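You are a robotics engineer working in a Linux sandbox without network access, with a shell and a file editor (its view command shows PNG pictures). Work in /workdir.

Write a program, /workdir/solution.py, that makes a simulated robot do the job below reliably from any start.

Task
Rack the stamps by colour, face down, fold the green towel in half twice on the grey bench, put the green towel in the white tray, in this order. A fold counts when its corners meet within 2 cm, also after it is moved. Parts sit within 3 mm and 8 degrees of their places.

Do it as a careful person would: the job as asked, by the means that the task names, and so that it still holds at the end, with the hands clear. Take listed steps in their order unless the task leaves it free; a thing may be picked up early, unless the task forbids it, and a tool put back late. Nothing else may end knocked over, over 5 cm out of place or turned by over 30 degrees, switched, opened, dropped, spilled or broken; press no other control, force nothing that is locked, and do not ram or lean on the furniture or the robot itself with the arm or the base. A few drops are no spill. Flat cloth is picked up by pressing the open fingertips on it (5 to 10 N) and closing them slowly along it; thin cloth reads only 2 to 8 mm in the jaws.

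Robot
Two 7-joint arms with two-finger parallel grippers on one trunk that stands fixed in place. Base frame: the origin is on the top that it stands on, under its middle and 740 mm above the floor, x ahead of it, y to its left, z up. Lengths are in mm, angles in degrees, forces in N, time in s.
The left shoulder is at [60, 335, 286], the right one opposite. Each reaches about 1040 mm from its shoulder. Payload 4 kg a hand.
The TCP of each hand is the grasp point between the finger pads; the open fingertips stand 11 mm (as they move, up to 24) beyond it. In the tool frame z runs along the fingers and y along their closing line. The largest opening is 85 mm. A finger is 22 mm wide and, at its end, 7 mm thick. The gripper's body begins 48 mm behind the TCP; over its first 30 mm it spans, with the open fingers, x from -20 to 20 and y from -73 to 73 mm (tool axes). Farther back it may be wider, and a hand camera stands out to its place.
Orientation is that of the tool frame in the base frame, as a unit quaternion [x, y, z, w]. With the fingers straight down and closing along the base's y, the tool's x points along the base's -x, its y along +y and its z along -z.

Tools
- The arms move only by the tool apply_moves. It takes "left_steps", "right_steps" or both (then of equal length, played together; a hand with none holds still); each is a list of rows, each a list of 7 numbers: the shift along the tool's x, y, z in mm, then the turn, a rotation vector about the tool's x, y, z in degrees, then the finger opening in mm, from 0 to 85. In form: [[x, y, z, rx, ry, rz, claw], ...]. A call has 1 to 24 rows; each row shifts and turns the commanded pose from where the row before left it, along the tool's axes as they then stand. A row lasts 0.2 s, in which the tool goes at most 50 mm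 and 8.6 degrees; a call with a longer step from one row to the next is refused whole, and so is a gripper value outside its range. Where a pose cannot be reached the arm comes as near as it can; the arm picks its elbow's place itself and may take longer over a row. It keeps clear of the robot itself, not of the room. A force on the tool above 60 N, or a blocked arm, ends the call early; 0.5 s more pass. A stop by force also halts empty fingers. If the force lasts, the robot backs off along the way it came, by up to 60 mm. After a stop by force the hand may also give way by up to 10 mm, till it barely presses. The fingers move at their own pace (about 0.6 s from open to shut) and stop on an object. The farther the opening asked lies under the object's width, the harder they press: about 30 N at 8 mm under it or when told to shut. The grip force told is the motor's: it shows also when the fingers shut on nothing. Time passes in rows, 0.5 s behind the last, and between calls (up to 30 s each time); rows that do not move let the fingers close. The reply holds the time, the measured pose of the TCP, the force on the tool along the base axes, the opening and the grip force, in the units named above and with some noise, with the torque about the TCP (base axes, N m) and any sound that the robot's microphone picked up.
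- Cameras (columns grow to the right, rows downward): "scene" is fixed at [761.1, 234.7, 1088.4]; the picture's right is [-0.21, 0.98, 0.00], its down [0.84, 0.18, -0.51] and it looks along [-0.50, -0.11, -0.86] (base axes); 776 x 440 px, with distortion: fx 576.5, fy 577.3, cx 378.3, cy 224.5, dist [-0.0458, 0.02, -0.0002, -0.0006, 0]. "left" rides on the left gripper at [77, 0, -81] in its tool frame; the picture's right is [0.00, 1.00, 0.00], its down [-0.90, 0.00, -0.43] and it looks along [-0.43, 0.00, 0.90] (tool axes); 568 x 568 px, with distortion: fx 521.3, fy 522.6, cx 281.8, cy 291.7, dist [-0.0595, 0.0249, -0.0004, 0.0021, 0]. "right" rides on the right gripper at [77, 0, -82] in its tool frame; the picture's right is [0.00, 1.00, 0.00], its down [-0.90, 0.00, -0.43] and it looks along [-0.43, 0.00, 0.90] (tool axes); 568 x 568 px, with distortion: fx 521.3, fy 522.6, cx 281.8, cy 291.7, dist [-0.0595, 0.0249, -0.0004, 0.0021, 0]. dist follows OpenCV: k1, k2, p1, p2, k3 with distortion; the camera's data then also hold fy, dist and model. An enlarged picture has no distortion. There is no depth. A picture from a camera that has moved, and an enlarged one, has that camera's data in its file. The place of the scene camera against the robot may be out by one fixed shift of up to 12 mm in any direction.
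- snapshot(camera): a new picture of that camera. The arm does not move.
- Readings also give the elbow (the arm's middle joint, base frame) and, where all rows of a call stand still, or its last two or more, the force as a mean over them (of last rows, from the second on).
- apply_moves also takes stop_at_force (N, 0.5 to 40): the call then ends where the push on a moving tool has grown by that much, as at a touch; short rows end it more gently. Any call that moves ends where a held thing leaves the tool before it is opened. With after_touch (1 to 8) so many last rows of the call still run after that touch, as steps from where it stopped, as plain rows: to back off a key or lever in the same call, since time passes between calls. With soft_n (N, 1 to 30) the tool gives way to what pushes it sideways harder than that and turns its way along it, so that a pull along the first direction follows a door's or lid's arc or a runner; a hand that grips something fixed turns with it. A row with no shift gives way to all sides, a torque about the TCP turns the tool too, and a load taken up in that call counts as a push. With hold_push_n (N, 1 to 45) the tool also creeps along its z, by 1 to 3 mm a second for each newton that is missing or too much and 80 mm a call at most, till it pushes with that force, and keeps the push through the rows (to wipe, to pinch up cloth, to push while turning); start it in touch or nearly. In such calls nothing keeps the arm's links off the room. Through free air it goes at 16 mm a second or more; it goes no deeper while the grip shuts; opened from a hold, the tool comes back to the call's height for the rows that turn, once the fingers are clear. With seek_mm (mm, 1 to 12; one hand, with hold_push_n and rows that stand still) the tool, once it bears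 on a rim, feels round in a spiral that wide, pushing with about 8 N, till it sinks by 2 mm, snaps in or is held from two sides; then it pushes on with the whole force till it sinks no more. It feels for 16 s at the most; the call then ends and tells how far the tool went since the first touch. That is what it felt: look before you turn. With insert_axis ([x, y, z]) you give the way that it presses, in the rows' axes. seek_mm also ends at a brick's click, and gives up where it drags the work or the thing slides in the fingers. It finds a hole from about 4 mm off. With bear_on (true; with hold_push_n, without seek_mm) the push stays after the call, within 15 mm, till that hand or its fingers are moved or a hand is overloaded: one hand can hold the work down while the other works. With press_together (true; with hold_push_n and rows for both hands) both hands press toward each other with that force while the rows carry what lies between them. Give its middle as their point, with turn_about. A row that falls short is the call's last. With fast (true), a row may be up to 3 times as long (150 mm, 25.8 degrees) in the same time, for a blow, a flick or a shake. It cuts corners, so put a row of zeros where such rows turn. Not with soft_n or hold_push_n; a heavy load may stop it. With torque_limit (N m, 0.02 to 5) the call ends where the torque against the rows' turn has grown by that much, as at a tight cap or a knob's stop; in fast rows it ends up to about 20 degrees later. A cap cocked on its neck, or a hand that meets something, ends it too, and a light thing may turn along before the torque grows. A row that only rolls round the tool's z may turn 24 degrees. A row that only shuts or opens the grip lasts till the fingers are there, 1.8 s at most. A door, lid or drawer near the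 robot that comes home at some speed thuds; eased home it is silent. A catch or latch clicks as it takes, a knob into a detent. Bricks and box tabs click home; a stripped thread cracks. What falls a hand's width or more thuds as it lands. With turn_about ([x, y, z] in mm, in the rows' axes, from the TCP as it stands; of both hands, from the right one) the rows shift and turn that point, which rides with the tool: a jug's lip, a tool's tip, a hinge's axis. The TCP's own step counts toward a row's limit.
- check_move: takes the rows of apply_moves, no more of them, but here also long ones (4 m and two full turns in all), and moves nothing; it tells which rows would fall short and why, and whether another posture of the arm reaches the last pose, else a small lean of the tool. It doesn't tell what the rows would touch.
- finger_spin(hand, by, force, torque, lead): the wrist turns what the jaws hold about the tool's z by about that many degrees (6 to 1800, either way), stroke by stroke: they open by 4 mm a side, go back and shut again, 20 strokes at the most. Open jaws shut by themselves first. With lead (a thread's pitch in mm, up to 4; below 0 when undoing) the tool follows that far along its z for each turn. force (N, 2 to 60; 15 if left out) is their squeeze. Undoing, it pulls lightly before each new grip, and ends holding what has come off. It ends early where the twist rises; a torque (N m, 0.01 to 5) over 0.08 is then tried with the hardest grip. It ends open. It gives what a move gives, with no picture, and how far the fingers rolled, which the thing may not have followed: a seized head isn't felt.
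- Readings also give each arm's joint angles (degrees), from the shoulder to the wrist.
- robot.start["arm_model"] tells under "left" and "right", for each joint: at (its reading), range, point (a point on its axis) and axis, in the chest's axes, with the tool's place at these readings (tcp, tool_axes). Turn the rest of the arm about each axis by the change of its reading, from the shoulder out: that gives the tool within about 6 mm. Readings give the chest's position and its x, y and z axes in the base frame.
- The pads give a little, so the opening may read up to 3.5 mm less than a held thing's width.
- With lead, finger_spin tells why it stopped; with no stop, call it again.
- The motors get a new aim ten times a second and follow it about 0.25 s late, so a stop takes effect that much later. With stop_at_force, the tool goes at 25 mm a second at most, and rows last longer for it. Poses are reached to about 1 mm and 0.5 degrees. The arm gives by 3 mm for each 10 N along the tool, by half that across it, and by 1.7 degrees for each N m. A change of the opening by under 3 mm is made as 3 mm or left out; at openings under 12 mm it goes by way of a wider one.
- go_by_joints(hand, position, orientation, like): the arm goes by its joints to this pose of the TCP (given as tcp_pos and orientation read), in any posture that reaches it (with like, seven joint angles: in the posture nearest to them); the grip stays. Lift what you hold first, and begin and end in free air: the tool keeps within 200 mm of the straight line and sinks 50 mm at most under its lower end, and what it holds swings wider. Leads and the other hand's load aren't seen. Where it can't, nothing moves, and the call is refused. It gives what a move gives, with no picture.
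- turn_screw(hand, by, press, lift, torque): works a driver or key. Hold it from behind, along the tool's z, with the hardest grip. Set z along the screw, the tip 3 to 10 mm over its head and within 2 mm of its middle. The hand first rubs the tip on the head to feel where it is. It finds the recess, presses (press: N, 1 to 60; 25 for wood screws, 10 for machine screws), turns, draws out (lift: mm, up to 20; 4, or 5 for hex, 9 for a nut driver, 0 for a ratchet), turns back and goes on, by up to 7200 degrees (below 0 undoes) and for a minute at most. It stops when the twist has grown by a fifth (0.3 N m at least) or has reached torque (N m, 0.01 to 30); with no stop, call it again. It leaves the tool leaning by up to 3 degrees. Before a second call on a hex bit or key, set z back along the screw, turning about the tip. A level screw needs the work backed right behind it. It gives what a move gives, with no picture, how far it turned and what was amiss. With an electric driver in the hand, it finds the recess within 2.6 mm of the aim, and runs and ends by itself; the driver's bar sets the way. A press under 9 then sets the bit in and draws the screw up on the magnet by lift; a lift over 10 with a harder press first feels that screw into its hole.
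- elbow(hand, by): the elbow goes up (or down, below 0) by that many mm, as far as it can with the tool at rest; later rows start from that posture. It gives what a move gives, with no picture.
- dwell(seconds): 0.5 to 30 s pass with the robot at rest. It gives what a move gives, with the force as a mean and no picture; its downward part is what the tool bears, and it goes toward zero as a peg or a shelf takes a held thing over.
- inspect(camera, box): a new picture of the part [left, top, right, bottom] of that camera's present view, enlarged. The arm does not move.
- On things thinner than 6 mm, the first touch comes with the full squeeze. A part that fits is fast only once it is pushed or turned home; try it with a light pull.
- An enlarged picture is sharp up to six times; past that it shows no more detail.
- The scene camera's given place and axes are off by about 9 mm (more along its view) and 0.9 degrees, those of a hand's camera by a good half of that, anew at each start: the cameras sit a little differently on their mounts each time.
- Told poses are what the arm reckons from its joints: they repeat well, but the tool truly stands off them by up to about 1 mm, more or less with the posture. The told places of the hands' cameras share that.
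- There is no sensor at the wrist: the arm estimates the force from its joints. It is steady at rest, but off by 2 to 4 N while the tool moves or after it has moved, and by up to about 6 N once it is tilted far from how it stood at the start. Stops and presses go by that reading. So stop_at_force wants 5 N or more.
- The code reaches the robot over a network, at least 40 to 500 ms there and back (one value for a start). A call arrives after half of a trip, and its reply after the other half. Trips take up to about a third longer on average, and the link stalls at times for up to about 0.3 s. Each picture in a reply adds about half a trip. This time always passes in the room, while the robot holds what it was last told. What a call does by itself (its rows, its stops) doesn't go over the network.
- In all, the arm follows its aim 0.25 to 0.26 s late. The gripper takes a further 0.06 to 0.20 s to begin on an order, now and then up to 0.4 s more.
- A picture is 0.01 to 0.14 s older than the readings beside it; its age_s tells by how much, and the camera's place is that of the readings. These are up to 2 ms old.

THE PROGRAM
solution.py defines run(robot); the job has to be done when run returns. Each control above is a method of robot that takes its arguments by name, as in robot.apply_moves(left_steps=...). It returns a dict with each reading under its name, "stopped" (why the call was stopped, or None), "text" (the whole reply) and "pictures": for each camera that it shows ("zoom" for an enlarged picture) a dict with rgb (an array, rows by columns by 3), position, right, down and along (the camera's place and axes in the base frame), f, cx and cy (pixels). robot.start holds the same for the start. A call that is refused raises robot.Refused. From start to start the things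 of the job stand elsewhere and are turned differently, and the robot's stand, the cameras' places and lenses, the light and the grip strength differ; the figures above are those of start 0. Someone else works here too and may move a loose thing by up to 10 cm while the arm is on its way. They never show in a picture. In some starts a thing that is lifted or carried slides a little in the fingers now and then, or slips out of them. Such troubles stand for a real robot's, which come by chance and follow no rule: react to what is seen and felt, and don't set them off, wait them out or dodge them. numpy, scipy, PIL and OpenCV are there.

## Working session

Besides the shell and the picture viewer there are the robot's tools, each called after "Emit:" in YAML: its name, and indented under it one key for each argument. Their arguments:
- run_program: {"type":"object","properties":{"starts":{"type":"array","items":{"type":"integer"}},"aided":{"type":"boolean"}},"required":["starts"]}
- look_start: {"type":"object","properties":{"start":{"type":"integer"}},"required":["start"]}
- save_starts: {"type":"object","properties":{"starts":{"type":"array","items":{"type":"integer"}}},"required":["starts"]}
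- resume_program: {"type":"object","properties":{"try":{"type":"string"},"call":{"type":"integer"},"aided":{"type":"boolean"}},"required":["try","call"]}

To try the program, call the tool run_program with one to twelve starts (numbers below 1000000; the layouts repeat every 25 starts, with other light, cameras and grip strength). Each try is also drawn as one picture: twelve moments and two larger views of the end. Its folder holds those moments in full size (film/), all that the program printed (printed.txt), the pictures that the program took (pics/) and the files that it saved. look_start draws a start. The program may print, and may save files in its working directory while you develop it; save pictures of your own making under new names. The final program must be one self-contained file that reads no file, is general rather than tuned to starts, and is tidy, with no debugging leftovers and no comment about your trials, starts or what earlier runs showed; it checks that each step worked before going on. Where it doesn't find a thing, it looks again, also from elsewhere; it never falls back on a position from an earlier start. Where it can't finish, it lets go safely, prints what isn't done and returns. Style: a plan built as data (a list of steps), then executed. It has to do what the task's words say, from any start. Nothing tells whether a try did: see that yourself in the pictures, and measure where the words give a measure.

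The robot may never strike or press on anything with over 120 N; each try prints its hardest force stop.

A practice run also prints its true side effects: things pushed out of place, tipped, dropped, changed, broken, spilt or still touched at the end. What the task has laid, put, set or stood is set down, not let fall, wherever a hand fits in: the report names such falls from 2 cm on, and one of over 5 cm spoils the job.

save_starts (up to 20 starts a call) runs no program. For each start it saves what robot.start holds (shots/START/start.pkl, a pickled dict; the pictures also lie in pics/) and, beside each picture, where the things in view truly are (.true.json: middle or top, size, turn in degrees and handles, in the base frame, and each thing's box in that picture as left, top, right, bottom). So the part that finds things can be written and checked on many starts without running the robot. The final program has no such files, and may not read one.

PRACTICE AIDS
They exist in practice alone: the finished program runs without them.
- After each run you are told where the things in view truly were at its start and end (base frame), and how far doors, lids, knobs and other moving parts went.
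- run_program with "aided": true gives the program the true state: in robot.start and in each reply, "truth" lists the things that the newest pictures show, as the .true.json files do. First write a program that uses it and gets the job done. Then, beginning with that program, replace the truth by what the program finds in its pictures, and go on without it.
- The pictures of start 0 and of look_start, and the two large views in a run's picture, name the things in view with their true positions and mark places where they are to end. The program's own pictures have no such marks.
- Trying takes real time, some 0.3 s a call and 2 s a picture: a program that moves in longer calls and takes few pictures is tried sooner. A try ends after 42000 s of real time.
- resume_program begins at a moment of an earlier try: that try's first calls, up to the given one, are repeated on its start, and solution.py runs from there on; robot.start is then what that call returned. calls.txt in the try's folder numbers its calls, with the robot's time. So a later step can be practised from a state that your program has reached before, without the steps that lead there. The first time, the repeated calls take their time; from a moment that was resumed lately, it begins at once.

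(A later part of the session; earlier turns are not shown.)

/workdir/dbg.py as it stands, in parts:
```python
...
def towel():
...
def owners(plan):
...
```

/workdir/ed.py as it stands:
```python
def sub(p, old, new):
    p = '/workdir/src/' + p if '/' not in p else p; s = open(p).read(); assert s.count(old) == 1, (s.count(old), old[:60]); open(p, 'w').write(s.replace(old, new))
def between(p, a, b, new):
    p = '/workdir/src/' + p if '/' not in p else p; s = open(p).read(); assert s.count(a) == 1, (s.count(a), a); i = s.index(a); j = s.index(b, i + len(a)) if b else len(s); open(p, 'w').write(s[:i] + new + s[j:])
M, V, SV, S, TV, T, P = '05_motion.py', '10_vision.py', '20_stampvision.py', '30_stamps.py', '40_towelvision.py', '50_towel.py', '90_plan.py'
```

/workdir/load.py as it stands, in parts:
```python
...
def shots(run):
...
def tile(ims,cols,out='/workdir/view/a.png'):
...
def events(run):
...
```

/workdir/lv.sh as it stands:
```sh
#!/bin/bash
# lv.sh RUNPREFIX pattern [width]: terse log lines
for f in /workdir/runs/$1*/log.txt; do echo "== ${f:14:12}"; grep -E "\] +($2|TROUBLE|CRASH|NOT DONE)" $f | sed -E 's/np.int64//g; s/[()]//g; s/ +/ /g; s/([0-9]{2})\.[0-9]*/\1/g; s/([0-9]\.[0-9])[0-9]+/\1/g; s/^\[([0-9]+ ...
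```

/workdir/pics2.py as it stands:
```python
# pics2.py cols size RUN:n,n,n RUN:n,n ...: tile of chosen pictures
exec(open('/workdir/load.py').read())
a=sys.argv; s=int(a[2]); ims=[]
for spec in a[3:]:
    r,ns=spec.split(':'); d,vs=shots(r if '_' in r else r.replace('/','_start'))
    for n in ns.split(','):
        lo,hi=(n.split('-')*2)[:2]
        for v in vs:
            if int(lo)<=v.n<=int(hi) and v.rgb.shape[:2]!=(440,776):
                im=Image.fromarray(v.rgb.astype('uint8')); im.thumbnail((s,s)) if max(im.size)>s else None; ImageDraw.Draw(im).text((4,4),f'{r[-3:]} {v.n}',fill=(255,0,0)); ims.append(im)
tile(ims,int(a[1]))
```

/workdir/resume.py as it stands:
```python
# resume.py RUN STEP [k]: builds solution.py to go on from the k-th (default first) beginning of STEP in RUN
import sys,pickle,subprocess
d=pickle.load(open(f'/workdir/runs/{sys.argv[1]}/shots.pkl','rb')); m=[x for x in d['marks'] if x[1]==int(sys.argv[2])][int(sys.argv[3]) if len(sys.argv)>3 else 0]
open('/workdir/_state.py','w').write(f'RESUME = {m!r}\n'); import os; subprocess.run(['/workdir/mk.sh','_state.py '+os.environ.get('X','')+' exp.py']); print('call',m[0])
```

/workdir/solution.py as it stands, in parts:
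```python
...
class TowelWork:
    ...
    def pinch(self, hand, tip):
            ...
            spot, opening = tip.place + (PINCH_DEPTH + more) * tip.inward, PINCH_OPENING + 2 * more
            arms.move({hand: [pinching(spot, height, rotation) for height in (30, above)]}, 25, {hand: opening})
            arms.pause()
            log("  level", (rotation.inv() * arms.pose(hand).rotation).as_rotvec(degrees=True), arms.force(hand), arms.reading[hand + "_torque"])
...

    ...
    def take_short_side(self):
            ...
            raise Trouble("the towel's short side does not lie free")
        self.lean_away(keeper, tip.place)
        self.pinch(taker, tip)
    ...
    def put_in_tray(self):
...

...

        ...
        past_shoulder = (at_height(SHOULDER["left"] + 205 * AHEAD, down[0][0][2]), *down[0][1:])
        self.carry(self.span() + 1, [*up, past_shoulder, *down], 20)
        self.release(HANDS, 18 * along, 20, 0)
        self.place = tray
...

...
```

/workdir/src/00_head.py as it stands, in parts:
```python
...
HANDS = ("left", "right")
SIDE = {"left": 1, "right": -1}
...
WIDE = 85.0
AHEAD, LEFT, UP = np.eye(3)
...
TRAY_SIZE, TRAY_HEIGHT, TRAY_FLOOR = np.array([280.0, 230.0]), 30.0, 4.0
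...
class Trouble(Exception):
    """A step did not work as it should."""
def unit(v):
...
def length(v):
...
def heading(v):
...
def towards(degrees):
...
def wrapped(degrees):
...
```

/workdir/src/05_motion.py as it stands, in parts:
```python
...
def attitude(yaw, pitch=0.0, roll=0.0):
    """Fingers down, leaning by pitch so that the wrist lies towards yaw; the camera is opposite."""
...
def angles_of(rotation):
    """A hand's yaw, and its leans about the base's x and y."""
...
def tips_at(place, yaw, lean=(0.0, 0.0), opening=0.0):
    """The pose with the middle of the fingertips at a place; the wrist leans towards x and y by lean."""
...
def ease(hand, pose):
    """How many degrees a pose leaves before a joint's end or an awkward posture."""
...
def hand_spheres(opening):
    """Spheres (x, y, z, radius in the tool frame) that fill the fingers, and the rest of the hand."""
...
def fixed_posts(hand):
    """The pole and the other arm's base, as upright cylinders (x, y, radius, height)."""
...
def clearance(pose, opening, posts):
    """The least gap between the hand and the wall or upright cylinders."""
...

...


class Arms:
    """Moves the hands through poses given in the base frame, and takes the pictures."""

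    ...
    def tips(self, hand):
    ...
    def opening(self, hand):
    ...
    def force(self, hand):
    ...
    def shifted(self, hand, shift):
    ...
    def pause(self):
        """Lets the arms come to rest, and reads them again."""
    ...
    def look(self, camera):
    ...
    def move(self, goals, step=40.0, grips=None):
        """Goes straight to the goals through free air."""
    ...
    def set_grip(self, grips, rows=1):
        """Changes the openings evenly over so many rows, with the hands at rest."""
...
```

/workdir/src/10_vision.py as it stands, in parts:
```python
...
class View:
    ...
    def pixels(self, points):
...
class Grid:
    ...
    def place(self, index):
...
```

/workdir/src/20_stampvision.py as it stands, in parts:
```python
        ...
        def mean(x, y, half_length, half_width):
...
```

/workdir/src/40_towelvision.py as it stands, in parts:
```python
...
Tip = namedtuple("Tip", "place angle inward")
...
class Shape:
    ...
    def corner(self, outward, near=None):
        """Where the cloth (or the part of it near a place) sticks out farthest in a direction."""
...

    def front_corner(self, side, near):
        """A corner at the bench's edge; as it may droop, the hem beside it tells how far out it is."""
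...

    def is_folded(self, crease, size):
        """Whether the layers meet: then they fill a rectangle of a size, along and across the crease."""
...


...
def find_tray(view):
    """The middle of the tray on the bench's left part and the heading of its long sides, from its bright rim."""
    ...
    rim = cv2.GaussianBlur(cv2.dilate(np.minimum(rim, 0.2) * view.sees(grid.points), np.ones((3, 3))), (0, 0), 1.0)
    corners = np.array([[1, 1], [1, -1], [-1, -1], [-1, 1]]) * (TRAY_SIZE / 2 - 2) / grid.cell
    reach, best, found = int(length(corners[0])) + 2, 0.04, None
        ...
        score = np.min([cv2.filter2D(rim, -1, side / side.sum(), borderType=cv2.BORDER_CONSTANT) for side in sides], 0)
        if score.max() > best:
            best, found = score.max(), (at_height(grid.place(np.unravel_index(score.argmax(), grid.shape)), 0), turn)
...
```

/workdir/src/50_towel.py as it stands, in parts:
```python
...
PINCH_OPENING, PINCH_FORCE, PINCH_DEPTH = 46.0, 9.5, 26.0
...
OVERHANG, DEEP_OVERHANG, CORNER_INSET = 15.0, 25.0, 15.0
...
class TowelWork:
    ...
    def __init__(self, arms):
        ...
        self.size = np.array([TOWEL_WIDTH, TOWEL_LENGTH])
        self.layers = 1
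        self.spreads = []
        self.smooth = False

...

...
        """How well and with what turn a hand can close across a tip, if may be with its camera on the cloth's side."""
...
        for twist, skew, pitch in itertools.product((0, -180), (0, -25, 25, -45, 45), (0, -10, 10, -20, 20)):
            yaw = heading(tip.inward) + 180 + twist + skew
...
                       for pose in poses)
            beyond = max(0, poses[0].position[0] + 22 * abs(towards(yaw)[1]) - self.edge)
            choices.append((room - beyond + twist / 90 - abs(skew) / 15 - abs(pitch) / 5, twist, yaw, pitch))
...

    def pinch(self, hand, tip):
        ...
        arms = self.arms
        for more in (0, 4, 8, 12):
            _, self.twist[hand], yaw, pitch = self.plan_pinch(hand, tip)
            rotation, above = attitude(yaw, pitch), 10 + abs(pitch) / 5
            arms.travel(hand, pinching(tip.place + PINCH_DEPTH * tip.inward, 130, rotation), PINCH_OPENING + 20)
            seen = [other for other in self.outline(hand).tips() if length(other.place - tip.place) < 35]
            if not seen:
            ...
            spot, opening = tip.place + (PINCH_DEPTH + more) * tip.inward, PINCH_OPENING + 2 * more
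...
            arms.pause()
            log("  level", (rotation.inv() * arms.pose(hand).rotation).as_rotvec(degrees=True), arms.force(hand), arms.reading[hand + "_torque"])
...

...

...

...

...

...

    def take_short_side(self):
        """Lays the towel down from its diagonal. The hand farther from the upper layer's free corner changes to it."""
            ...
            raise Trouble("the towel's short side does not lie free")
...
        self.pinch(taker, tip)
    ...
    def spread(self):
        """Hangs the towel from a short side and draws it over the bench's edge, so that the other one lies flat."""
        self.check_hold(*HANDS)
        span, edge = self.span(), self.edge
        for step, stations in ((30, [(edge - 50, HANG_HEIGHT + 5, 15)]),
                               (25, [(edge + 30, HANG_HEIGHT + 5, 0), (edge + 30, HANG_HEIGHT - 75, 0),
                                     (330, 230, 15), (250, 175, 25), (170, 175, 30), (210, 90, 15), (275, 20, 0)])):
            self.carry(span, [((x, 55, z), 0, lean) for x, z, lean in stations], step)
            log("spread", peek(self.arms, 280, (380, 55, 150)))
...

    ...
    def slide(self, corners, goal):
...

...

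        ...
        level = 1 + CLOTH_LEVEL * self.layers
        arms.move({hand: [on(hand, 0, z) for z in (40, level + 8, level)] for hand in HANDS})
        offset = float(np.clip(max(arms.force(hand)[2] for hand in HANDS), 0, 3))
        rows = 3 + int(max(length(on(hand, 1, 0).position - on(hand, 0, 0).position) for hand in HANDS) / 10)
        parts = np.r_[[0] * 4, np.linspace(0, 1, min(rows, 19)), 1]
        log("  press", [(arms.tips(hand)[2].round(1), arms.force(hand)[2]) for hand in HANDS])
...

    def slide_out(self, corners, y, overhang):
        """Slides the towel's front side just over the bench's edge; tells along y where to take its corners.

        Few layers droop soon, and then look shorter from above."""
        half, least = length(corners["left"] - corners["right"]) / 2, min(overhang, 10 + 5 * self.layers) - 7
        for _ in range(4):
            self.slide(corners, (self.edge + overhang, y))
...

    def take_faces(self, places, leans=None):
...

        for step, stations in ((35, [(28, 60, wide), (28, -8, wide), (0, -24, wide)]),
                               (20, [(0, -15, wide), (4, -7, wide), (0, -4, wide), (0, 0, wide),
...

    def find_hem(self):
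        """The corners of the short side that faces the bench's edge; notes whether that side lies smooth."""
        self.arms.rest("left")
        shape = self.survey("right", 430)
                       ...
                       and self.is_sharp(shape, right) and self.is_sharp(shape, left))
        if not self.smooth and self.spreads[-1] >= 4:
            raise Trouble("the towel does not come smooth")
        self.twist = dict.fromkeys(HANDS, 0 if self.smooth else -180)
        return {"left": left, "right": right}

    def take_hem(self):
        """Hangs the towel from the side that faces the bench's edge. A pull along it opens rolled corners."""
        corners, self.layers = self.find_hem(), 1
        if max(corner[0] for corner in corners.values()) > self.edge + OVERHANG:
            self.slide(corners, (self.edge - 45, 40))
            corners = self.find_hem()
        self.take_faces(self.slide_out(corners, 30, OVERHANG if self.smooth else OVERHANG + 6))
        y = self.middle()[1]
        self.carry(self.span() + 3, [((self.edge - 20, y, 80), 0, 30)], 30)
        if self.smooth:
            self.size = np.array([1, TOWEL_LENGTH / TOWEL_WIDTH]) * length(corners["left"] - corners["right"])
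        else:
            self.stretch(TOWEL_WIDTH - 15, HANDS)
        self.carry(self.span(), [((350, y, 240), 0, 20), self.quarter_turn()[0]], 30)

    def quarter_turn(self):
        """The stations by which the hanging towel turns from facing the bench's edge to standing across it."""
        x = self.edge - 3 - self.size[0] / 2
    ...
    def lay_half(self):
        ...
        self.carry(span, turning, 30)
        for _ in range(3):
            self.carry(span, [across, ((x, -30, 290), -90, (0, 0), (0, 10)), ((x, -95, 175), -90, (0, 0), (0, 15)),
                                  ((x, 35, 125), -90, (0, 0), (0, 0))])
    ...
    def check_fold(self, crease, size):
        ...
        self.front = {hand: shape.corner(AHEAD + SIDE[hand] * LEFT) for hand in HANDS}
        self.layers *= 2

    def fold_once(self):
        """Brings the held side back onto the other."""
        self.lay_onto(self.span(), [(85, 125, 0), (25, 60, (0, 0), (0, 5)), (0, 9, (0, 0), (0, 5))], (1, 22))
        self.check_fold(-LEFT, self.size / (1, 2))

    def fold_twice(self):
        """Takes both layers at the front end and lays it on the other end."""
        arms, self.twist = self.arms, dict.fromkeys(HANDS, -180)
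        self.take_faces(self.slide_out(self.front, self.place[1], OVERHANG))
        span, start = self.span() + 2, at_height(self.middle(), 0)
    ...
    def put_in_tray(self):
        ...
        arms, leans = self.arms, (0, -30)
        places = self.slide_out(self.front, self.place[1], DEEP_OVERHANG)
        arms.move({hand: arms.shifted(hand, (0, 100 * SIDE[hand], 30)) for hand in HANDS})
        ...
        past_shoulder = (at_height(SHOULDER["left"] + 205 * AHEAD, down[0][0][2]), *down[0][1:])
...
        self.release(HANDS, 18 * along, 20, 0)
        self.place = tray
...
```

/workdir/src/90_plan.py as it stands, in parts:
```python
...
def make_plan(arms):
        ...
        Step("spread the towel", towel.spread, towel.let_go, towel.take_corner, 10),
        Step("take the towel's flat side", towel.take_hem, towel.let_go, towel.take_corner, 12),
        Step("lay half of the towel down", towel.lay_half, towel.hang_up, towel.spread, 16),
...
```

```bash
cd /workdir && python3 - <<'E'
exec(open('/workdir/ed.py').read())
sub(M, '''class Arms:''', '''def hand_gap(pose, other):
    """The least gap between the bodies of two hands."""
    spheres = hand_spheres(WIDE / 2)[1]
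    first, second = (each.position + each.rotation.apply(spheres[:, :3]) for each in (pose, other))
    return (length(first[:, None] - second) - spheres[:, 3, None] - spheres[:, 3]).min()


class Arms:''')
between(T, '    def plan_pinch(self', '            beyond = max', '''    def plan_pinch(self, hand, tip, other=None):
        """How well and with what turn a hand can close across a tip, if may be with its camera on the cloth's side."""
        posts, other, choices = fixed_posts(hand) + self.arms.posts, other or self.arms.pose(other_than(hand)), []
        for twist, skew, pitch in itertools.product((0, -180), (0, -25, 25, -45, 45), (0, -10, 10, -20, 20)):
            yaw = heading(tip.inward) + 180 + twist + skew
            poses = [pinching(tip.place + PINCH_DEPTH * tip.inward, z, attitude(yaw, pitch)) for z in (0, 55, 110)]
            room = min(min(ease(hand, pose), clearance(pose, PINCH_OPENING, posts) / 3, hand_gap(pose, other) / 2, 8)
                       for pose in poses)
''')
sub(T, '''        _, self.twist[hand], yaw, pitch = self.plan_pinch(hand, tip)
        rotation, above = attitude(yaw, pitch), 10 + abs(pitch) / 5
        for more in (0, 4, 8, 12):
''', '''        for more in (0, 4, 8, 12):
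            _, self.twist[hand], yaw, pitch = self.plan_pinch(hand, tip)
            rotation, above = attitude(yaw, pitch), 10 + abs(pitch) / 5
''')
sub(T, '''            arms.move({hand: [pinching(spot, height, rotation) for height in (30, above)]}, 25, {hand: opening})
''', '''            descent = [pinching(spot, height, rotation) for height in (75, 30, above)]
            if min(hand_gap(pose, arms.pose(other_than(hand))) for pose in descent) < 2:
                raise Trouble("the other hand leaves no room at the towel's tip")
            arms.move({hand: descent}, 25, {hand: opening})
''')
between(T, '    def lean_away(self', '    def take_short_side', '''    def lean_away(self, hand, tip):
        """Leans a hand about its fingertips, so that it leaves the other one room at a tip.

        The right one leans less to its side, where its elbow would swing to the wall."""
        def leaning(lean):
            return tips_at(self.arms.tips(hand), self.yaw(hand), lean)

        def merit(lean):
            room = min(ease(hand, leaning(lean)), clearance(leaning(lean), 0, fixed_posts(hand) + self.arms.posts), 3)
            return 3 * room + self.plan_pinch(other_than(hand), tip, leaning(lean))[0]

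        leans = {"left": [(25, 20), (25, 10), (35, 25), (25, 0)], "right": [(38, -10), (45, -15), (38, 0), (25, 0)]}
        log("  lean", [round(merit(lean)) for lean in leans[hand]])
        self.arms.move({hand: leaning(max(leans[hand], key=merit))})

''')
sub(T, 'self.lean_away(keeper, tip.place)', 'self.lean_away(keeper, tip)')
sub(T, '''        self.carry(self.span() + 1, [*up, past_shoulder, *down], 20)
''', '''        span = self.span() + 1
        for stations in (up, [past_shoulder, down[0]], down[1:4], down[4:]):
            self.carry(span, stations)
            log("way", arms.tips("left"), arms.tips("right"), stations[-1][0])
''')
E
cat > t_hh2.py <<'E'
exec(open('/workdir/load.py').read())
import os
if not os.path.exists('view/tri.pkl'):
  C=[]
  for f in sorted(glob.glob('runs/052*/log.txt')):
    d=pickle.load(open(f[:-7]+'shots.pkl','rb')); step=0
    for l in open(f):
        m=re.search(r'STEP (\d+)',l)
        if m: step=int(m.group(1))
        m=re.match(r'\[(\d+) .*\] pinch (\w+) \[(.*?)\] (\S+)',l)
        if m and step==7:
            n,h=int(m.group(1)),m.group(2); L=[s for s in d['shots'] if s['n']<=n][-1]['last']
            C.append((f[14:17],n,h,Tip(np.array(m.group(3).split(),float),90,towards(float(m.group(4)))),L))
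  pickle.dump(C,open('view/tri.pkl','wb'))
log=lambda *a:None
for r,n,h,tip,L in pickle.load(open('view/tri.pkl','rb')):
    class R: start=L
    a=Arms(R); a.posts=[(x,y,33,58) for x in (96,140,184) for y in (-214,-170,-126)]; t=TowelWork(a); t.edge=450; k=other_than(h)
    t.twist[k]=0 if abs(wrapped(angles_of(a.pose(k).rotation)[0]-90*SIDE[k]))<45 else -180
    got=[]; a.move=lambda g:got.append(g[k]); t.lean_away(k,tip); m,tw,yaw,pitch=t.plan_pinch(h,tip,got[0])
    g=min(hand_gap(pinching(tip.place+26*tip.inward,z,attitude(yaw,pitch)),got[0]) for z in (0,30,60,90,130))
    if k=='right' or g<30: print(r,n,k[0],t.twist[k],a.tips(k).round(),tip.place[:2],angles_of(got[0].rotation)[1:].round(),round(m),tw,round(wrapped(yaw-tw-180-heading(tip.inward))),pitch,'gap',round(g))
E
python3 t_hh2.py
```

```text
175 341 l 0 [215. 280.  20.] [398. 170.] [-20.  25.] 8 0 0 0 gap 29
176 357 r 0 [ 227. -140.   21.] [389.  12.] [10. 38.] 8 0 0 0 gap 25
177 618 r 0 [ 227. -141.   20.] [404.  39.] [10. 38.] 8 0 0 0 gap 54
179 681 r 0 [ 226. -144.   19.] [385. -40.] [15. 45.] 2 0 25 0 gap 4
180 338 r 0 [ 227. -142.   21.] [429. -11.] [10. 38.] 8 0 0 0 gap 24
181 350 r 0 [ 226. -141.   20.] [432.  -4.] [10. 38.] 8 0 0 0 gap 30
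181 360 r 0 [ 226. -141.   20.] [440. -16.] [10. 38.] 8 0 0 0 gap 23
181 466 r 0 [ 227. -142.   20.] [429.  -9.] [10. 38.] 6 0 25 0 gap 35
181 728 r 0 [ 226. -140.   21.] [408.  27.] [10. 38.] 8 0 0 0 gap 51
182 358 r 0 [ 226. -141.   21.] [388. -21.] [15. 45.] 6 0 25 0 gap 14
182 368 r 0 [ 226. -141.   21.] [388. -45.] [15. 45.] 1 0 25 0 gap 2
183 363 r 0 [ 227. -141.   20.] [375.  86.] [10. 38.] 8 0 0 0 gap 81
183 373 r 0 [ 227. -141.   20.] [382.  86.] [10. 38.] 8 0 0 0 gap 84
183 458 r 0 [ 228. -141.   20.] [432.  17.] [10. 38.] 8 0 0 0 gap 47
183 593 l 0 [213. 280.  21.] [353. 197.] [-20.  25.] 3 0 -25 10 gap 15
183 604 l 0 [213. 280.  21.] [343. 202.] [-20.  25.] 3 0 45 -10 gap 14
183 674 r 0 [ 228. -140.   21.] [444.  -2.] [10. 38.] 8 0 0 0 gap 35
184 338 r 0 [ 227. -141.   20.] [437.   4.] [10. 38.] 8 0 0 0 gap 39
186 508 r 0 [ 227. -141.   21.] [429.   7.] [10. 38.] 8 0 0 0 gap 39
186 518 r 0 [ 227. -141.   21.] [433.  -9.] [10. 38.] 8 0 0 0 gap 25
```

```bash
cd /workdir && grep -h -B1 -A1 "stretched" runs/052*/log.txt runs/045*/log.txt | grep stretched | awk '$6<300 {printf "%d>%d ", $5,$6}'; echo; for s in 179 181 183; do ./lv.sh 052_start$s 'hem|sharp|slid|ends' 150 | grep -v "^[0-9]* slid.*XX" | awk '{ if ($2=="sharp") printf " s%s", $3; else printf "\n%s", $0 }' | sed 's/TROUBLE lay half of the towel down/T10/; s/TROUBLE take the towel.s flat side/T9/' | head -26; done
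```

```text
196>199 206>222 250>249 232>234 235>235 227>233 223>232 224>236 226>234 231>232 230>232 235>235 258>258 240>239 151>234 237>237 237>236 262>274 226>233 223>230 215>234 203>207 229>232 183>195 231>234 235>235 193>199 237>237 242>242 225>233 245>245 212>234 227>232 160>234 232>234 219>233 241>241 243>242 238>237 233>234 243>243 214>218 

== 052_start179
301 TROUBLE take the opposite corner the right hand has no hold of the towel
393 hem [0.1,[399,-68],[373,224],2,[99,89]] T[[298,-67,5],[264,181,15],[372,223,6],[400,-67,1]] s96 s86
402 slid {[466,175],[464,-116]} T[[364,-105,4],[353,146,15],[466,177,0],[463,-116,-4]] s119 s87
418 ends {[441,135],[160,145]} 281 T[[161,144,2],[436,121,3],[446,35,143],[154,34,136]]
418 T10 a corner of the towel is rolled up
435 hem [0.2,[450,-85],[455,199],3,[103,97]] T[[464,-88,-29],[457,189,-10],[298,202,3],[295,-93,2]] s101 s95
446 slid {[455,180],[454,-111]} T[[460,-112,-46],[457,166,-28],[317,182,3],[309,-113,2]]
453 slid {[460,180],[459,-110]} T[[462,-111,-53],[462,166,-35],[327,181,3],[320,-113,2]] s126 s129
467 ends {[460,50],[166,57]} 293 T[[156,13,99],[424,20,95],[462,50,8],[169,58,4]]
467 T10 a corner of the towel is rolled up
484 hem [0.2,[390,-77],[374,217],2,[97,94]] T[[298,-91,2],[269,180,4],[374,217,1],[391,-77,1]] s95 s92
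494 slid {[465,177],[464,-116]} T[[371,-124,2],[358,147,4],[465,179,0],[464,-116,-3]] s128 s94
510 ends {[441,131],[153,146]} 288 T[[153,147,2],[429,123,3],[447,36,142],[150,33,140]]
510 T10 a corner of the towel is rolled up
527 hem [0.1,[450,-92],[455,197],3,[99,97]] T[[464,-92,-30],[457,184,-10],[297,202,3],[299,-93,3]] s97 s95
538 slid {[457,179],[453,-113]} T[[456,-113,-48],[460,166,-25],[312,183,3],[313,-112,3]]
545 slid {[459,179],[459,-111]} T[[461,-110,-55],[463,165,-31],[321,181,3],[325,-113,3]]
548 T9 the left hand has no hold of the towel
616 TROUBLE take the towel by a short side the left hand has no hold of the towel
682 TROUBLE take the towel by a short side stopped in row 5 left hand: the force on the tool passed its limit at 82 N the readings are from after the 
772 hem [0.3,[391,-74],[375,222],4,[93,94]] T[[293,-85,19],[282,180,20],[374,223,1],[392,-73,1]] s89 s91
782 slid {[464,178],[464,-115]} T[[373,-118,15],[369,144,20],[464,180,-1],[464,-116,-2]] s117 s99
798 ends {[444,125],[153,138]} 291 T[[154,138,1],[427,122,3],[448,34,141],[152,34,141]]
798 T10 a corner of the towel is rolled up

== 052_start181
383 hem [1.1,[335,-24],[328,168],12,[141,96]] T[[281,-81,1],[264,177,15],[296,172,1],[262,-6,1]]
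383 T9 the towel does not lie flat
488 hem [0.2,[406,-93],[419,201],5,[98,94]] T[[300,-81,23],[277,187,18],[418,202,1],[405,-92,1]] s96 s92
498 slid {[462,178],[463,-112]} T[[356,-107,20],[323,161,18],[463,180,1],[462,-114,-2]] s122 s86
510 ends {[429,132],[147,133]} 282 T[[147,134,2],[424,118,3],[447,35,142],[151,33,142]]
510 T10 a corner of the towel is rolled up
527 hem [0.2,[455,-98],[452,188],5,[101,103]] T[[469,-104,-24],[454,175,-12],[300,197,3],[294,-98,3]] s99 s101
538 slid {[456,178],[463,-113]} T[[469,-117,-31],[456,162,-27],[312,187,2],[303,-106,3]]
545 slid {[459,177],[463,-112]} T[[470,-117,-34],[460,161,-31],[320,189,2],[305,-106,3]] s129 s115
557 ends {[464,61],[177,70]} 286 T[[149,26,111],[429,35,111],[470,63,-6],[177,72,1]]
557 T10 a corner of the towel is rolled up
574 hem [0.1,[390,-71],[374,222],2,[97,96]] T[[284,-94,1],[280,182,4],[374,222,1],[389,-73,1]] s94 s94
584 slid {[462,178],[461,-114]} T[[343,-130,1],[367,144,4],[463,179,0],[462,-116,-5]] s127 s82
598 ends {[433,135],[149,141]} 283 T[[151,140,6],[428,123,4],[444,34,147],[151,35,142]]
598 T10 a corner of the towel is rolled up
616 hem [0.1,[453,-86],[455,204],3,[97,97]] T[[462,-89,-31],[453,191,-10],[309,201,3],[301,-94,2]] s94 s96
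626 slid {[454,180],[460,-113]} T[[464,-115,-40],[452,165,-28],[327,179,3],[311,-114,2]]
633 slid {[459,178],[458,-112]} T[[462,-115,-46],[456,163,-33],[337,180,3],[316,-113,2]]
636 T9 the right hand has no hold of the towel
750 hem [0.2,[382,-105],[422,185],5,[97,101]] T[[310,-81,8],[268,187,9],[421,186,1],[381,-105,1]] s94 s99
760 slid {[459,176],[462,-114]} T[[386,-98,7],[311,162,9],[457,175,-11],[461,-115,0]] s105 s79
774 ends {[445,136],[154,148]} 291 T[[158,144,11],[443,124,17],[441,35,145],[155,35,138]]
793 slid {[463,144],[461,-45]} T[[167,150,6],[462,144,9],[461,147,13],[166,145,7]] s94 s101
801 ends {[165,149],[168,-45]} 195 T[[170,150,6],[267,145,114],[266,147,115],[171,145,7]]

== 052_start183
397 hem [1.3,[306,-94],[286,222],16,[88,84]] T[[272,-106,1],[260,63,1],[155,283,1],[287,223,1]]
397 T9 the towel does not lie flat
481 hem [0.5,[417,-75],[395,215],15,[102,117]] T[[417,-77,1],[399,202,14],[293,207,3],[325,-68,6]] s99 s116
498 slid {[469,177],[464,-117]} T[[465,-116,-12],[474,165,-13],[369,179,3],[378,-100,7]]
503 T9 the left hand has no hold of the towel
611 TROUBLE take the towel by a short side stopped in row 17 right hand: the held thing left the tool; the commanded pose is now the measured one
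698 hem [0.1,[429,-78],[402,214],5,[92,101]] T[[283,194,3],[310,-79,9],[428,-79,7],[403,214,1]] s89 s99
708 slid {[466,177],[463,-114]} T[[343,172,4],[346,-103,9],[464,-114,1],[460,176,-13]] s85 s87
722 ends {[448,128],[153,126]} 294 T[[447,128,7],[159,122,12],[156,33,145],[447,35,148]]
741 slid {[465,125],[465,-60]} T[[463,127,6],[169,130,3],[169,134,4],[461,131,16]] s90 s87
749 ends {[171,131],[165,-56]} 187 T[[267,126,115],[171,128,3],[173,132,4],[266,131,117]]
770 slid {[476,138],[476,-54]} T[[333,139,7],[328,130,1],[329,133,2],[324,140,1]]
```

```bash
cd /workdir; grep -h -A1 "\] face" runs/052*/log.txt | sed -E 's/[()]//g; s/ +/ /g' | paste - - - | awk '/hold \[0\.|, 0\.[0-9]\]\t--|, 0\.[0-9]\]\t$/' | cut -c1-150; grep -h -A1 "\] face" runs/052*/log.txt | grep hold | sed 's/.*hold//' | tr -d '\n'; echo; grep -E "^\[(499|50[0-4]) " runs/052_start183/log.txt | cut -c1-150; ./lv.sh 052_start186 'hem|sharp|slid|ends|fold' 150 | tail -19; python3 pics2.py 4 380 052/183:481,496 052/179:416,435
```

```text
[548 945.7s 1938] face [[-1.3, -0.6, 0.1], [ 0.7, -0.3, 2.1]]	[548 945.7s 1938] hold [0.0, 2.2]	--
[843 1529.0s 3527] face [[ 0.1, -0.1, 4.4], [ 1.2, -1.6, 3. ]]	[843 1529.0s 3527] hold [0.7, 2.2]	--
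[636 1213.2s 2544] face [[-0.5, -3.8, 7.2], [1.8, 0.7, 1. ]]	[636 1213.2s 2544] hold [2.3, 0.0]	--
[503 771.7s 1519] face [[0.3, 0.1, 0.1], [0. , 2.2, 2.5]]	[503 771.7s 1519] hold [0.0, 2.0]	--
 [1.9, 1.6] [2.9, 2.6] [7.7, 7.0] [1.5, 1.5] [2.5, 2.5] [6.8, 7.2] [2.0, 1.5] [2.4, 2.4] [1.5, 2.0] [2.4, 2.4] [8.3, 9.2] [2.0, 1.5] [3.2, 2.4] [8.4, 6.9] [1.5, 1.9] [1.9, 2.2] [1.5, 1.5] [0.0, 2.2] [1.5, 1.9] [0.7, 2.2] [1.7, 1.7] [2.7, 2.7] [6.7, 6.1] [1.7, 1.7] [2.3, 2.3] [2.0, 1.7] [2.3, 0.0] [2.0, 1.7] [2.3, 2.3] [6.9, 6.9] [2.0, 2.0] [2.7, 2.3] [6.6, 8.2] [0.0, 2.0] [2.0, 2.0] [2.3, 2.3] [6.4, 6.4] [2.6, 2.0] [2.6, 1.7] [2.0, 1.7] [2.6, 2.3] [6.9, 6.9] [1.4, 1.4] [2.9, 2.5] [7.2, 7.2] [2.0, 2.0] [2.8, 2.8] [16.4, 6.9]
[503 771.7s 1519] face [([0.3, 0.1, 0.1]), ([0. , 2.2, 2.5])]
[503 771.7s 1519] hold [0.0, 2.0]
[503 771.7s 1519] TROUBLE take the towel's flat side the left hand has no hold of the towel
240 TROUBLE rack the stamps by colour,face down the pink stamp does not go into its hole
544 hem [0.1,[413,-48],[384,241],5,[102,95]] T[[383,236,17],[413,-49,1],[318,-59,3],[277,202,19]]
544 sharp 100
544 sharp 93
553 slid {[467,179],[460,-113]} T[[465,175,12],[461,-115,-6],[367,-114,3],[353,152,19]]
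565 sharp 86
567 sharp 73
567 ends {[441,127],[146,136]} 294 T[[442,34,149],[155,35,146],[153,134,11],[442,126,1]]
575 fold T[[434,139,1],[147,141,15],[155,141,5],[439,127,1]]
575 fold is 2.0 [-5.1 5.0] 105
586 slid {[465,144],[458,-50]} T[[462,141,-9],[172,144,14],[175,143,5],[466,125,-9]]
592 sharp 97
594 sharp 85
594 ends {[174,145],[163,-42]} 187 T[[264,142,120],[179,148,12],[179,145,5],[265,122,119]]
605 fold T[[168,148,18],[177,151,6],[178,146,3],[165,124,10]]
605 fold is 9.0 [-0.3 -5.6] 107
615 slid {[480,143],[474,-46]} T[[335,149,18],[345,151,6],[345,147,3],[333,124,10]]
656 fold T[[216,618,23],[210,611,10],[211,610,8],[232,610,15]]
656 fold is 15 [-1.1 -1. ] 107
```

View /workdir/view/a.png

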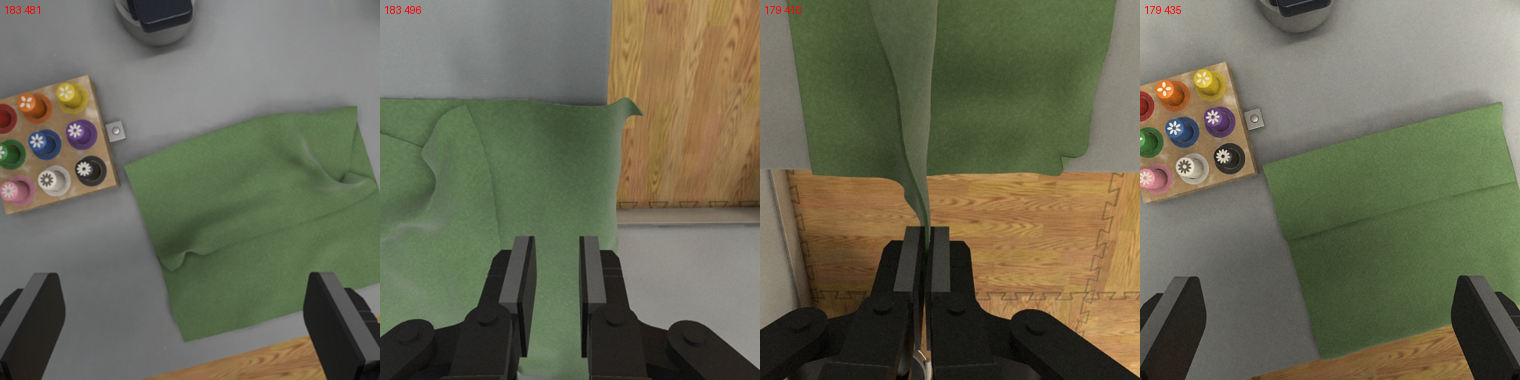

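```bash
cd /workdir && cat > layers.py <<'E'
# offsets of corners from the bottom back one; stages by order of log lines
import glob,re,sys,json,numpy as np
R=[]; fmt=lambda r:' |'.join(' '.join(f'{v:3.0f}' for v in r[k:k+3]) for k in range(0,len(r),3))
for f in sorted(sum((glob.glob(f'/workdir/runs/{p}*/log.txt') for p in sys.argv[1:]),[])):
    ev=[(m.group(1),np.array(json.loads(m.group(2)),float)) for l in open(f) for m in [re.search(r'\] (fold|ends|slid|hem) .*T(\[\[.*\]\])',l)] if m]
    s=''.join(k[0] for k,_ in ev); m=list(re.finditer(r'(e)(f)s*(s)e(f)(?:s+(f))?',s))
    if not m: continue
    E,a,sl,b,c=[ev[m[-1].start(g)][1] if m[-1].group(g) else np.full((4,3),np.nan) for g in range(1,6)]
    lo=[i for i in range(4) if E[i,2]<60]; hi=[i for i in range(4) if i not in lo]
    o=[min(lo,key=lambda i:E[i,0]),min(hi,key=lambda i:E[i,0]),max(hi,key=lambda i:E[i,0]),max(lo,key=lambda i:E[i,0])]
    a,sl,b,c=a[o],sl[o],b[o],c[o]; sp=lambda p:np.linalg.norm(p[:,None]-p,axis=2).max()
    r=np.r_[a[1]-a[0],a[2]-a[3],sl[2]-sl[3],(b[1:]-b[0]).ravel(),(c[1:]-c[0]).ravel(),sp(b),sp(c),sp(c[:,:2])]; R.append(r)
    print(f[23:-8].rjust(3),fmt(r))
print('    f1 back     | f1 front   | slid front | f2 L2      | L3         | L4         | tray L2    | L3         | L4         | f2 tray 2D')
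print('avg',fmt(np.nanmean(R,0))); print('sd ',fmt(np.nanstd(R,0)))
E
python3 layers.py 051 052; grep -h "fold is" runs/052*/log.txt | sed -E 's/.*fold is//; s/([0-9])\.[0-9]*/\1/g; s/ +/ /g' | paste - - - | head -0; ./lv.sh 052_start177 'hem|sharp|ends|fold' 130 | tail -22 | awk '{ if ($2=="sharp") printf " s%s", $3; else printf "\n%s", $0 }'
```

```text
149  -1   5   3 |  3  -6   1 |  3  -6  -1 |  3   5   1 | -7  -2   5 |  3   4   4 | -3   2   2 | -8  -1   3 | -2   3   4 | 13   9   8
175  -4   0   3 | -3   3   6 |  0   4  12 | -1   1   2 | -1   1   3 |  3  -4   9 | -4   1   2 | -5   0   3 |  2  -2   9 | 10  10   7
176  -6  -5   6 | -1   0   3 | -1   0   5 | -4  -2   4 | -4  -7   8 |  5  -3  20 | -8  -2   2 |-10  -6   5 | -2  -5  19 | 21  20  12
177  -1   4   6 |-10  16   0 |  3  26  17 |  0   4   6 | -9   7  11 |  1 -20  23 |  6   5   6 |  6  12  10 | 25  -4  18 | 31  31  25
178   3   1   3 |  6  -7   7 |  5  -8   8 |  1   1   1 | -6  -2   0 |  4   3   7 | -4   1   2 | -9  -3   2 |  4   6   8 | 13  17  16
180  -4  -6   2 | -1   3   7 |  2   3   5 |  1  -3   2 | -8  -1   7 |  1  -1  11 | -4  -3   1 | -9  -2   3 | -1  -1  10 | 11  11   9
181  -2  -5   1 | -1   1   5 | -1   3   4 | -1  -5   1 | -3  -3   2 |  1  -7   4 | -8  -6   0 | -9  -4   2 | -4  -7   4 |  8  10  10
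182  -2  -2   0 |  1  -1  15 |  1  -1  15 | -2   0   1 | -4   0   3 |  6   1  11 | -8  -3   0 |-11  -2   1 |  6   3  11 | 13  20  18
183  -1   5   1 | -1   2  11 | -2   4  10 |  0   3   1 | -5  10   0 |  4   9   7 | -5   2   1 | -8   7   0 | -1   8   7 | 12  11  11
184  -2  -2   8 | -3   3   4 |  0   1   6 |  0  -1   7 | -6  -3  10 | -4  -3  12 | -2   0   6 | -8  -3   7 | -1  -1   9 | 13  11   9
185  -7  -3  -2 | -2   5   5 | -1   6   5 | -5  -2   1 | -9  -4   3 | -6  -9  10 | -7  -2   1 | -9  -3   2 | -4  -7   8 | 15  11   9
186  -8   0  10 | -5  12   0 | -4  16   0 | -1   5   3 |-10   2  15 |-13 -22   7 | -1   1   2 |  5   8  15 | 21   0   7 | 30  23  22
    f1 back     | f1 front   | slid front | f2 L2      | L3         | L4         | tray L2    | L3         | L4         | f2 tray 2D
avg  -3  -1   3 | -1   3   5 |  0   4   7 | -1   0   2 | -6  -0   6 |  0  -4  10 | -4  -0   2 | -6   0   4 |  4  -1  10 | 16  15  13
sd    3   4   3 |  4   6   4 |  2   9   5 |  2   3   2 |  3   5   4 |  5   9   6 |  4   3   2 |  5   5   4 |  9   5   4 |  7   7   6

715 ends {[441,78],[149,63]} 291 T[[160,22,95],[447,20,119],[441,81,2],[155,63,8]]
715 TROUBLE lay half of the towel down a corner of the towel is rolled up
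732 hem [0.2,[371,-91],[372,196],2,[105,95]] T[[279,-90,3],[290,195,6],[373,199,4],[371,-92,1]] s104 s92 s105 s87
757 ends {[440,131],[145,136]} 295 T[[149,136,6],[440,134,1],[446,33,141],[160,34,145]]
765 fold T[[149,138,1],[441,138,1],[431,154,1],[148,142,7]]
765 fold is -2.8 [3.4 3.5] 105 s90 s97
783 ends {[182,149],[169,-36]} 186 T[[184,148,1],[266,121,107],[265,137,121],[185,151,7]]
794 fold T[[180,147,1],[181,127,24],[171,154,12],[180,151,7]]
794 fold is 5.8 [3.7 -7.0] 107
845 fold T[[218,590,5],[243,586,23],[224,602,15],[224,595,11]]
845 fold is 10 [-30 -36] 86
845 TROUBLE check the towel in the tray the towel's corners no longer meet
856 fold T[[218,590,5],[243,586,23],[224,602,15],[224,595,11]]
856 fold is 10 [-33 -37] 84
856 TROUBLE check the towel in the tray the towel's corners no longer meet
857 NOT DONE check the towel in the tray
```

```bash
cd /workdir && python3 - <<'E'
exec(open('/workdir/load.py').read())
ims=[]
for r in ('177','186'):
    run='052_start'+r; d,vs=shots(run); ev=events(run); k=max(i for i,e in enumerate(ev) if e['kind']=='hem'); ev=ev[k:]
    for e in ev[:7]:
        if e['kind']=='ends' and e['step']==12: continue
        cam='right' if e['kind'] in('hem','fold') else 'left'
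        v=[v for v in vs if v.n<=e['n'] and v.cam==cam][-1]; im=Image.fromarray(v.rgb.astype('uint8')); D=ImageDraw.Draw(im)
        for p in v.pixels(e['T']): D.ellipse([p[0]-3,p[1]-3,p[0]+3,p[1]+3],fill=(255,0,0))
        im.thumbnail((310,310)); ImageDraw.Draw(im).text((3,3),f"{r} {e['kind']} {v.n}",fill=(255,0,0)); ims.append(im)
    print(r,[e['T'].astype(int).tolist() for e in ev if e['kind']=='slid'][:2])
tile(ims,6)
E
```

```text
177 [[[371, -112, 3], [382, 173, 5], [465, 177, 5], [460, -111, -6]], [[177, 143, 1], [463, 122, -16], [466, 148, 1], [176, 147, 6]]]
186 [[[465, 175, 12], [461, -115, -6], [367, -114, 3], [353, 152, 19]], [[462, 141, -9], [172, 144, 14], [175, 143, 5], [466, 125, -9]]]
```

View /workdir/view/a.png

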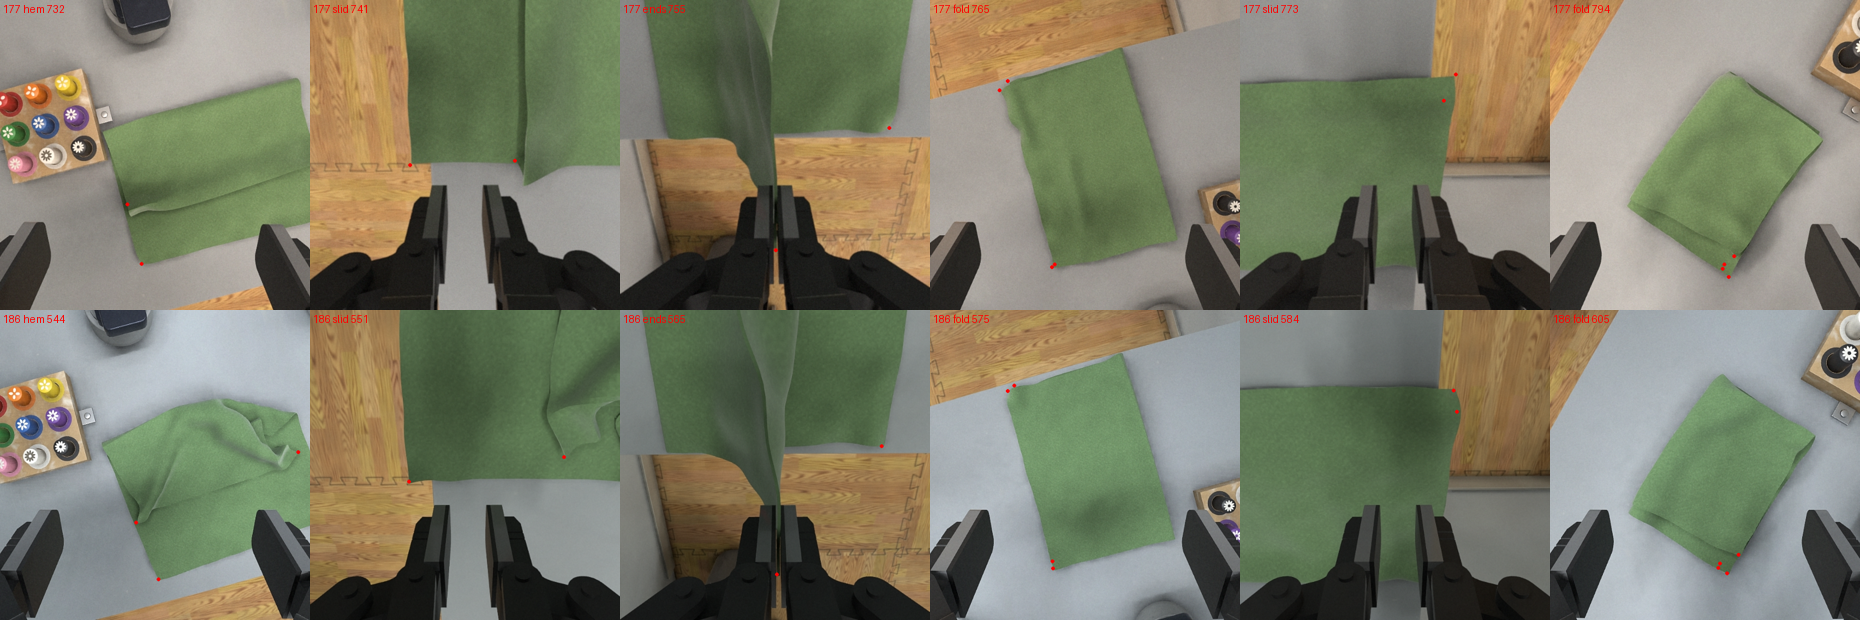

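```bash
cd /workdir && python3 - <<'E'
exec(open('/workdir/ed.py').read())
sub(T, '''so that the other one lies flat."""
        self.check_hold(*HANDS)
        span, edge = self.span(), self.edge
''', '''so that the other one lies flat.

        Held by its faces, as it is after the first time, it hangs lower than from pinches and is drawn farther."""
        self.check_hold(*HANDS)
        span, edge = self.span(), self.edge
        drawn = [(250, 225, 25), (150, 230, 30)] if self.spreads[-1] else [(250, 175, 25), (170, 175, 30)]
''')
sub(T, '(330, 230, 15), (250, 175, 25), (170, 175, 30), (210', '(330, 230, 15), *drawn, (210')
between(T, '        for step, stations in ((35, [(28, 60, wide)', '    def find_hem(self', '''        def go(step, *stations):
            arms.move({hand: [lower_tip_at(hand, *station) for station in stations] for hand in HANDS}, step,
                      dict.fromkeys(HANDS, [station[2] for station in stations]))

        go(35, (28, 60, wide), (28, -8, wide), (0, -24, wide))
        go(20, (0, -15, wide), (4, -7, wide), (0, -4, wide), (0, 0, wide), (0, 2, 30), (0, 3, 12), (0, 3, 0), (0, 3, 0))
        arms.pause()
        log("face", [(arms.force(hand), arms.opening(hand)) for hand in HANDS])
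        if not all(map(self.holds, HANDS)):
            go(15, (0, 3, 12), (0, 2, 30), (0, 0, wide), (28, -4, wide), (28, 60, wide))
            raise Trouble("the fingers missed the towel's edge")

''')
sub(T, '''    def find_hem(self):
        """The corners of the short side that faces the bench's edge; notes whether that side lies smooth."""
''', '''    def find_side(self):
        """Notes the corners of the short side that faces the bench's edge, and whether that side lies smooth."""
''')
between(T, '        if not self.smooth and self.spreads[-1] >= 4', '        y = self.middle()[1]', '''        self.twist = dict.fromkeys(HANDS, 0 if self.smooth else -180)
        ahead = np.cross(unit(left - right), UP)
        self.front = {"left": shape.on_hem(left, ahead), "right": shape.on_hem(right, ahead)}

    def find_hem(self):
        """Finds the flat side. Where it may hang over the bench's edge unseen, the towel is slid back first."""
        for _ in range(3):
            self.find_side()
            if max(corner[0] for corner in self.front.values()) < self.edge - 2:
                break
            self.slide(self.front, (self.edge - 55, 45))
        else:
            raise Trouble("the towel hangs over the bench's edge")
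        if not self.smooth and self.spreads[-1] >= 4:
            raise Trouble("the towel does not come smooth")

    def take_hem(self):
        """Hangs the towel from the side that faces the bench's edge. A pull along it opens rolled corners."""
        self.take_faces(self.slide_out(30, OVERHANG if self.smooth else OVERHANG + 3))
''')
sub(T, '''        for _ in range(3):
            self.find_side()''', '''        self.layers = 1
        for _ in range(3):
            self.find_side()''')
sub(T, '* length(corners["left"] - corners["right"])\n        else', '* length(self.front["left"] - self.front["right"])\n        else')
sub(T, 'def slide_out(self, corners, y, overhang):', 'def slide_out(self, y, overhang):')
sub(T, '''        half, least = length(corners["left"] - corners["right"]) / 2, min(overhang, 10 + 5 * self.layers) - 7
''', '''        corners, least = self.front, min(overhang, 10 + 5 * self.layers) - 7
        half = length(corners["left"] - corners["right"]) / 2
''')
sub(T, 'self.slide_out(self.front, self.place[1], OVERHANG)', 'self.slide_out(self.place[1], OVERHANG)')
sub(T, 'self.slide_out(self.front, self.place[1], DEEP', 'self.slide_out(self.place[1], DEEP')
between(TV, '    def front_corner(self', '    def is_folded', '''    def on_hem(self, corner, ahead):
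        """A corner, moved ahead as far as the hem beside it reaches: the corner itself may droop or be rolled."""
        offsets = self.points - corner
        return corner + ahead * (offsets[np.abs(offsets @ np.cross(UP, ahead)) < 40] @ ahead).max()

    def front_corner(self, side, near):
        return self.on_hem(self.corner(AHEAD + side * LEFT, near), AHEAD)

''')
sub(T, '''        self.layers *= 2
''', '''        self.layers = round(self.size.prod() / size.prod())
''')
sub(T, '''(1, 22))
        self.check_fold(-LEFT''', '''(1, 22))

    def check_first_fold(self):
        self.check_fold(-LEFT''')
sub(T, '''for hand in HANDS})
        self.check_fold(AHEAD''', '''for hand in HANDS})

    def check_second_fold(self):
        self.check_fold(AHEAD''')
between(P, '''        Step("take the towel's flat side"''', '    ]\n', '''        Step("find the towel's flat side", towel.find_hem, towel.let_go, towel.take_corner, 12),
        Step("take the towel's flat side", towel.take_hem, towel.let_go, towel.find_hem, 12),
        Step("lay half of the towel down", towel.lay_half, towel.hang_up, towel.spread, 16),
        Step("fold the towel in half", towel.fold_once, towel.let_go, towel.take_corner, 5),
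        Step("check the first fold", towel.check_first_fold, towel.let_go, towel.take_corner, 5),
        Step("fold the towel in half again", towel.fold_twice, towel.let_go, towel.check_first_fold, 6),
        Step("check the second fold", towel.check_second_fold, towel.let_go, towel.take_corner, 4),
        Step("put the towel in the tray", towel.put_in_tray, towel.let_go, towel.check_second_fold, 5),
        Step("check the towel in the tray", towel.check_tray, towel.let_go, towel.check_tray, 2),
''')
between(TV, '    corners = np.array([[1, 1], [1, -1]', '        if score.max() > best', '''    stops = np.array([[1, 1], [1, 0], [1, -1], [0, -1], [-1, -1], [-1, 0], [-1, 1], [0, 1]]) * (TRAY_SIZE / 2 - 2)
    reach, best, found = int(length(stops[0]) / grid.cell) + 2, 0.035, None
    for turn in range(-90, 90, 2):
        ends = np.round(reach + stops @ [towards(turn)[1::-1], towards(turn + 90)[1::-1]] / grid.cell).astype(int)
        pieces = [cv2.line(np.zeros((2 * reach + 1,) * 2, np.float32), *ends[[k - 1, k]].tolist(), 1) for k in range(8)]
        fits = [cv2.filter2D(rim, -1, piece / piece.sum(), borderType=cv2.BORDER_CONSTANT) for piece in pieces]
        score = 1 / np.mean(1 / np.maximum(fits, 0.01), 0)
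''')
E
cat >> t_tr2.py <<'E'
for r,n in (('184',562),('185',537)):
    d,vs=shots('052_start'+r); print([find_tray(v) for v in vs if v.n>=n-3 and v.cam!='right'])
E
python3 t_tr2.py | sed 's/, /,/g'; python3 final.py
cat > x2.py <<'E'
ONCE = 1
def prepare(robot, arms, plan):
    t = owners(plan)["TowelWork"]
    def see(tag):
        for h in HANDS: arms.look(h)
        log("see", tag, arms.tips("left").round(), towel())
    def release(hands, away, opening, rise):
        ahead = unit(away); see("down"); arms.set_grip(dict.fromkeys(HANDS, 20)); see("open")
        for k in range(3):
            arms.move({h: arms.shifted(h, 7.3 * ahead - 0.7 * UP) for h in HANDS}, 8); see("moved")
        arms.move({h: arms.shifted(h, 110 * UP) for h in HANDS}, 25); see("up")
    t.release = release; t.fold_once()
    raise KeyboardInterrupt
E
X="x2.py" python3 resume.py 052_start186 11
```

```text
[(16,252,510,0),(14,250,510,0),(14,252,512,0),(14,250,512,0),(14,250,508,0),(16,248,510,0),(13,250,510,0),(17,250,510,0),(17,248,510,0),(17,248,510,0),(15,250,510,0),(15,250,510,0),(16,252,512,0),(15,250,510,0),(17,248,512,0),(16,250,510,0),(14,248,510,0),(14,252,512,0),(15,250,508,0),(15,252,510,0),(13,252,512,0),(14,250,510,0),(16,250,510,0),(16,252,510,0),(16,250,510,0),(14,250,510,0),(14,252,510,0)]
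[((9,250,504,2),4),((16,254,512,0),4),((12,272,530,0),4),((14,276,508,0),4),((10,234,522,0),4),((5,276,482,2),4),((9,280,512,0),4),((12,228,516,0),4),((11,272,522,-2),4),((9,238,514,0),4),((14,234,518,0),4),((8,220,534,0),4),((8,274,496,2),4),((8,226,508,0),4),((8,238,532,0),4),((12,240,530,0),4)]
[(11,274,510,4),(13,264,506,4),(14,264,506,4),(11,286,512,4),(13,264,506,4),(11,264,504,6)]
[(11,250,512,0),(14,250,512,0),(8,250,484,0),(12,250,510,0),(7,250,510,4)]
1672 lines
undefined {'further', 'trouble'}
unused []
call 567
```

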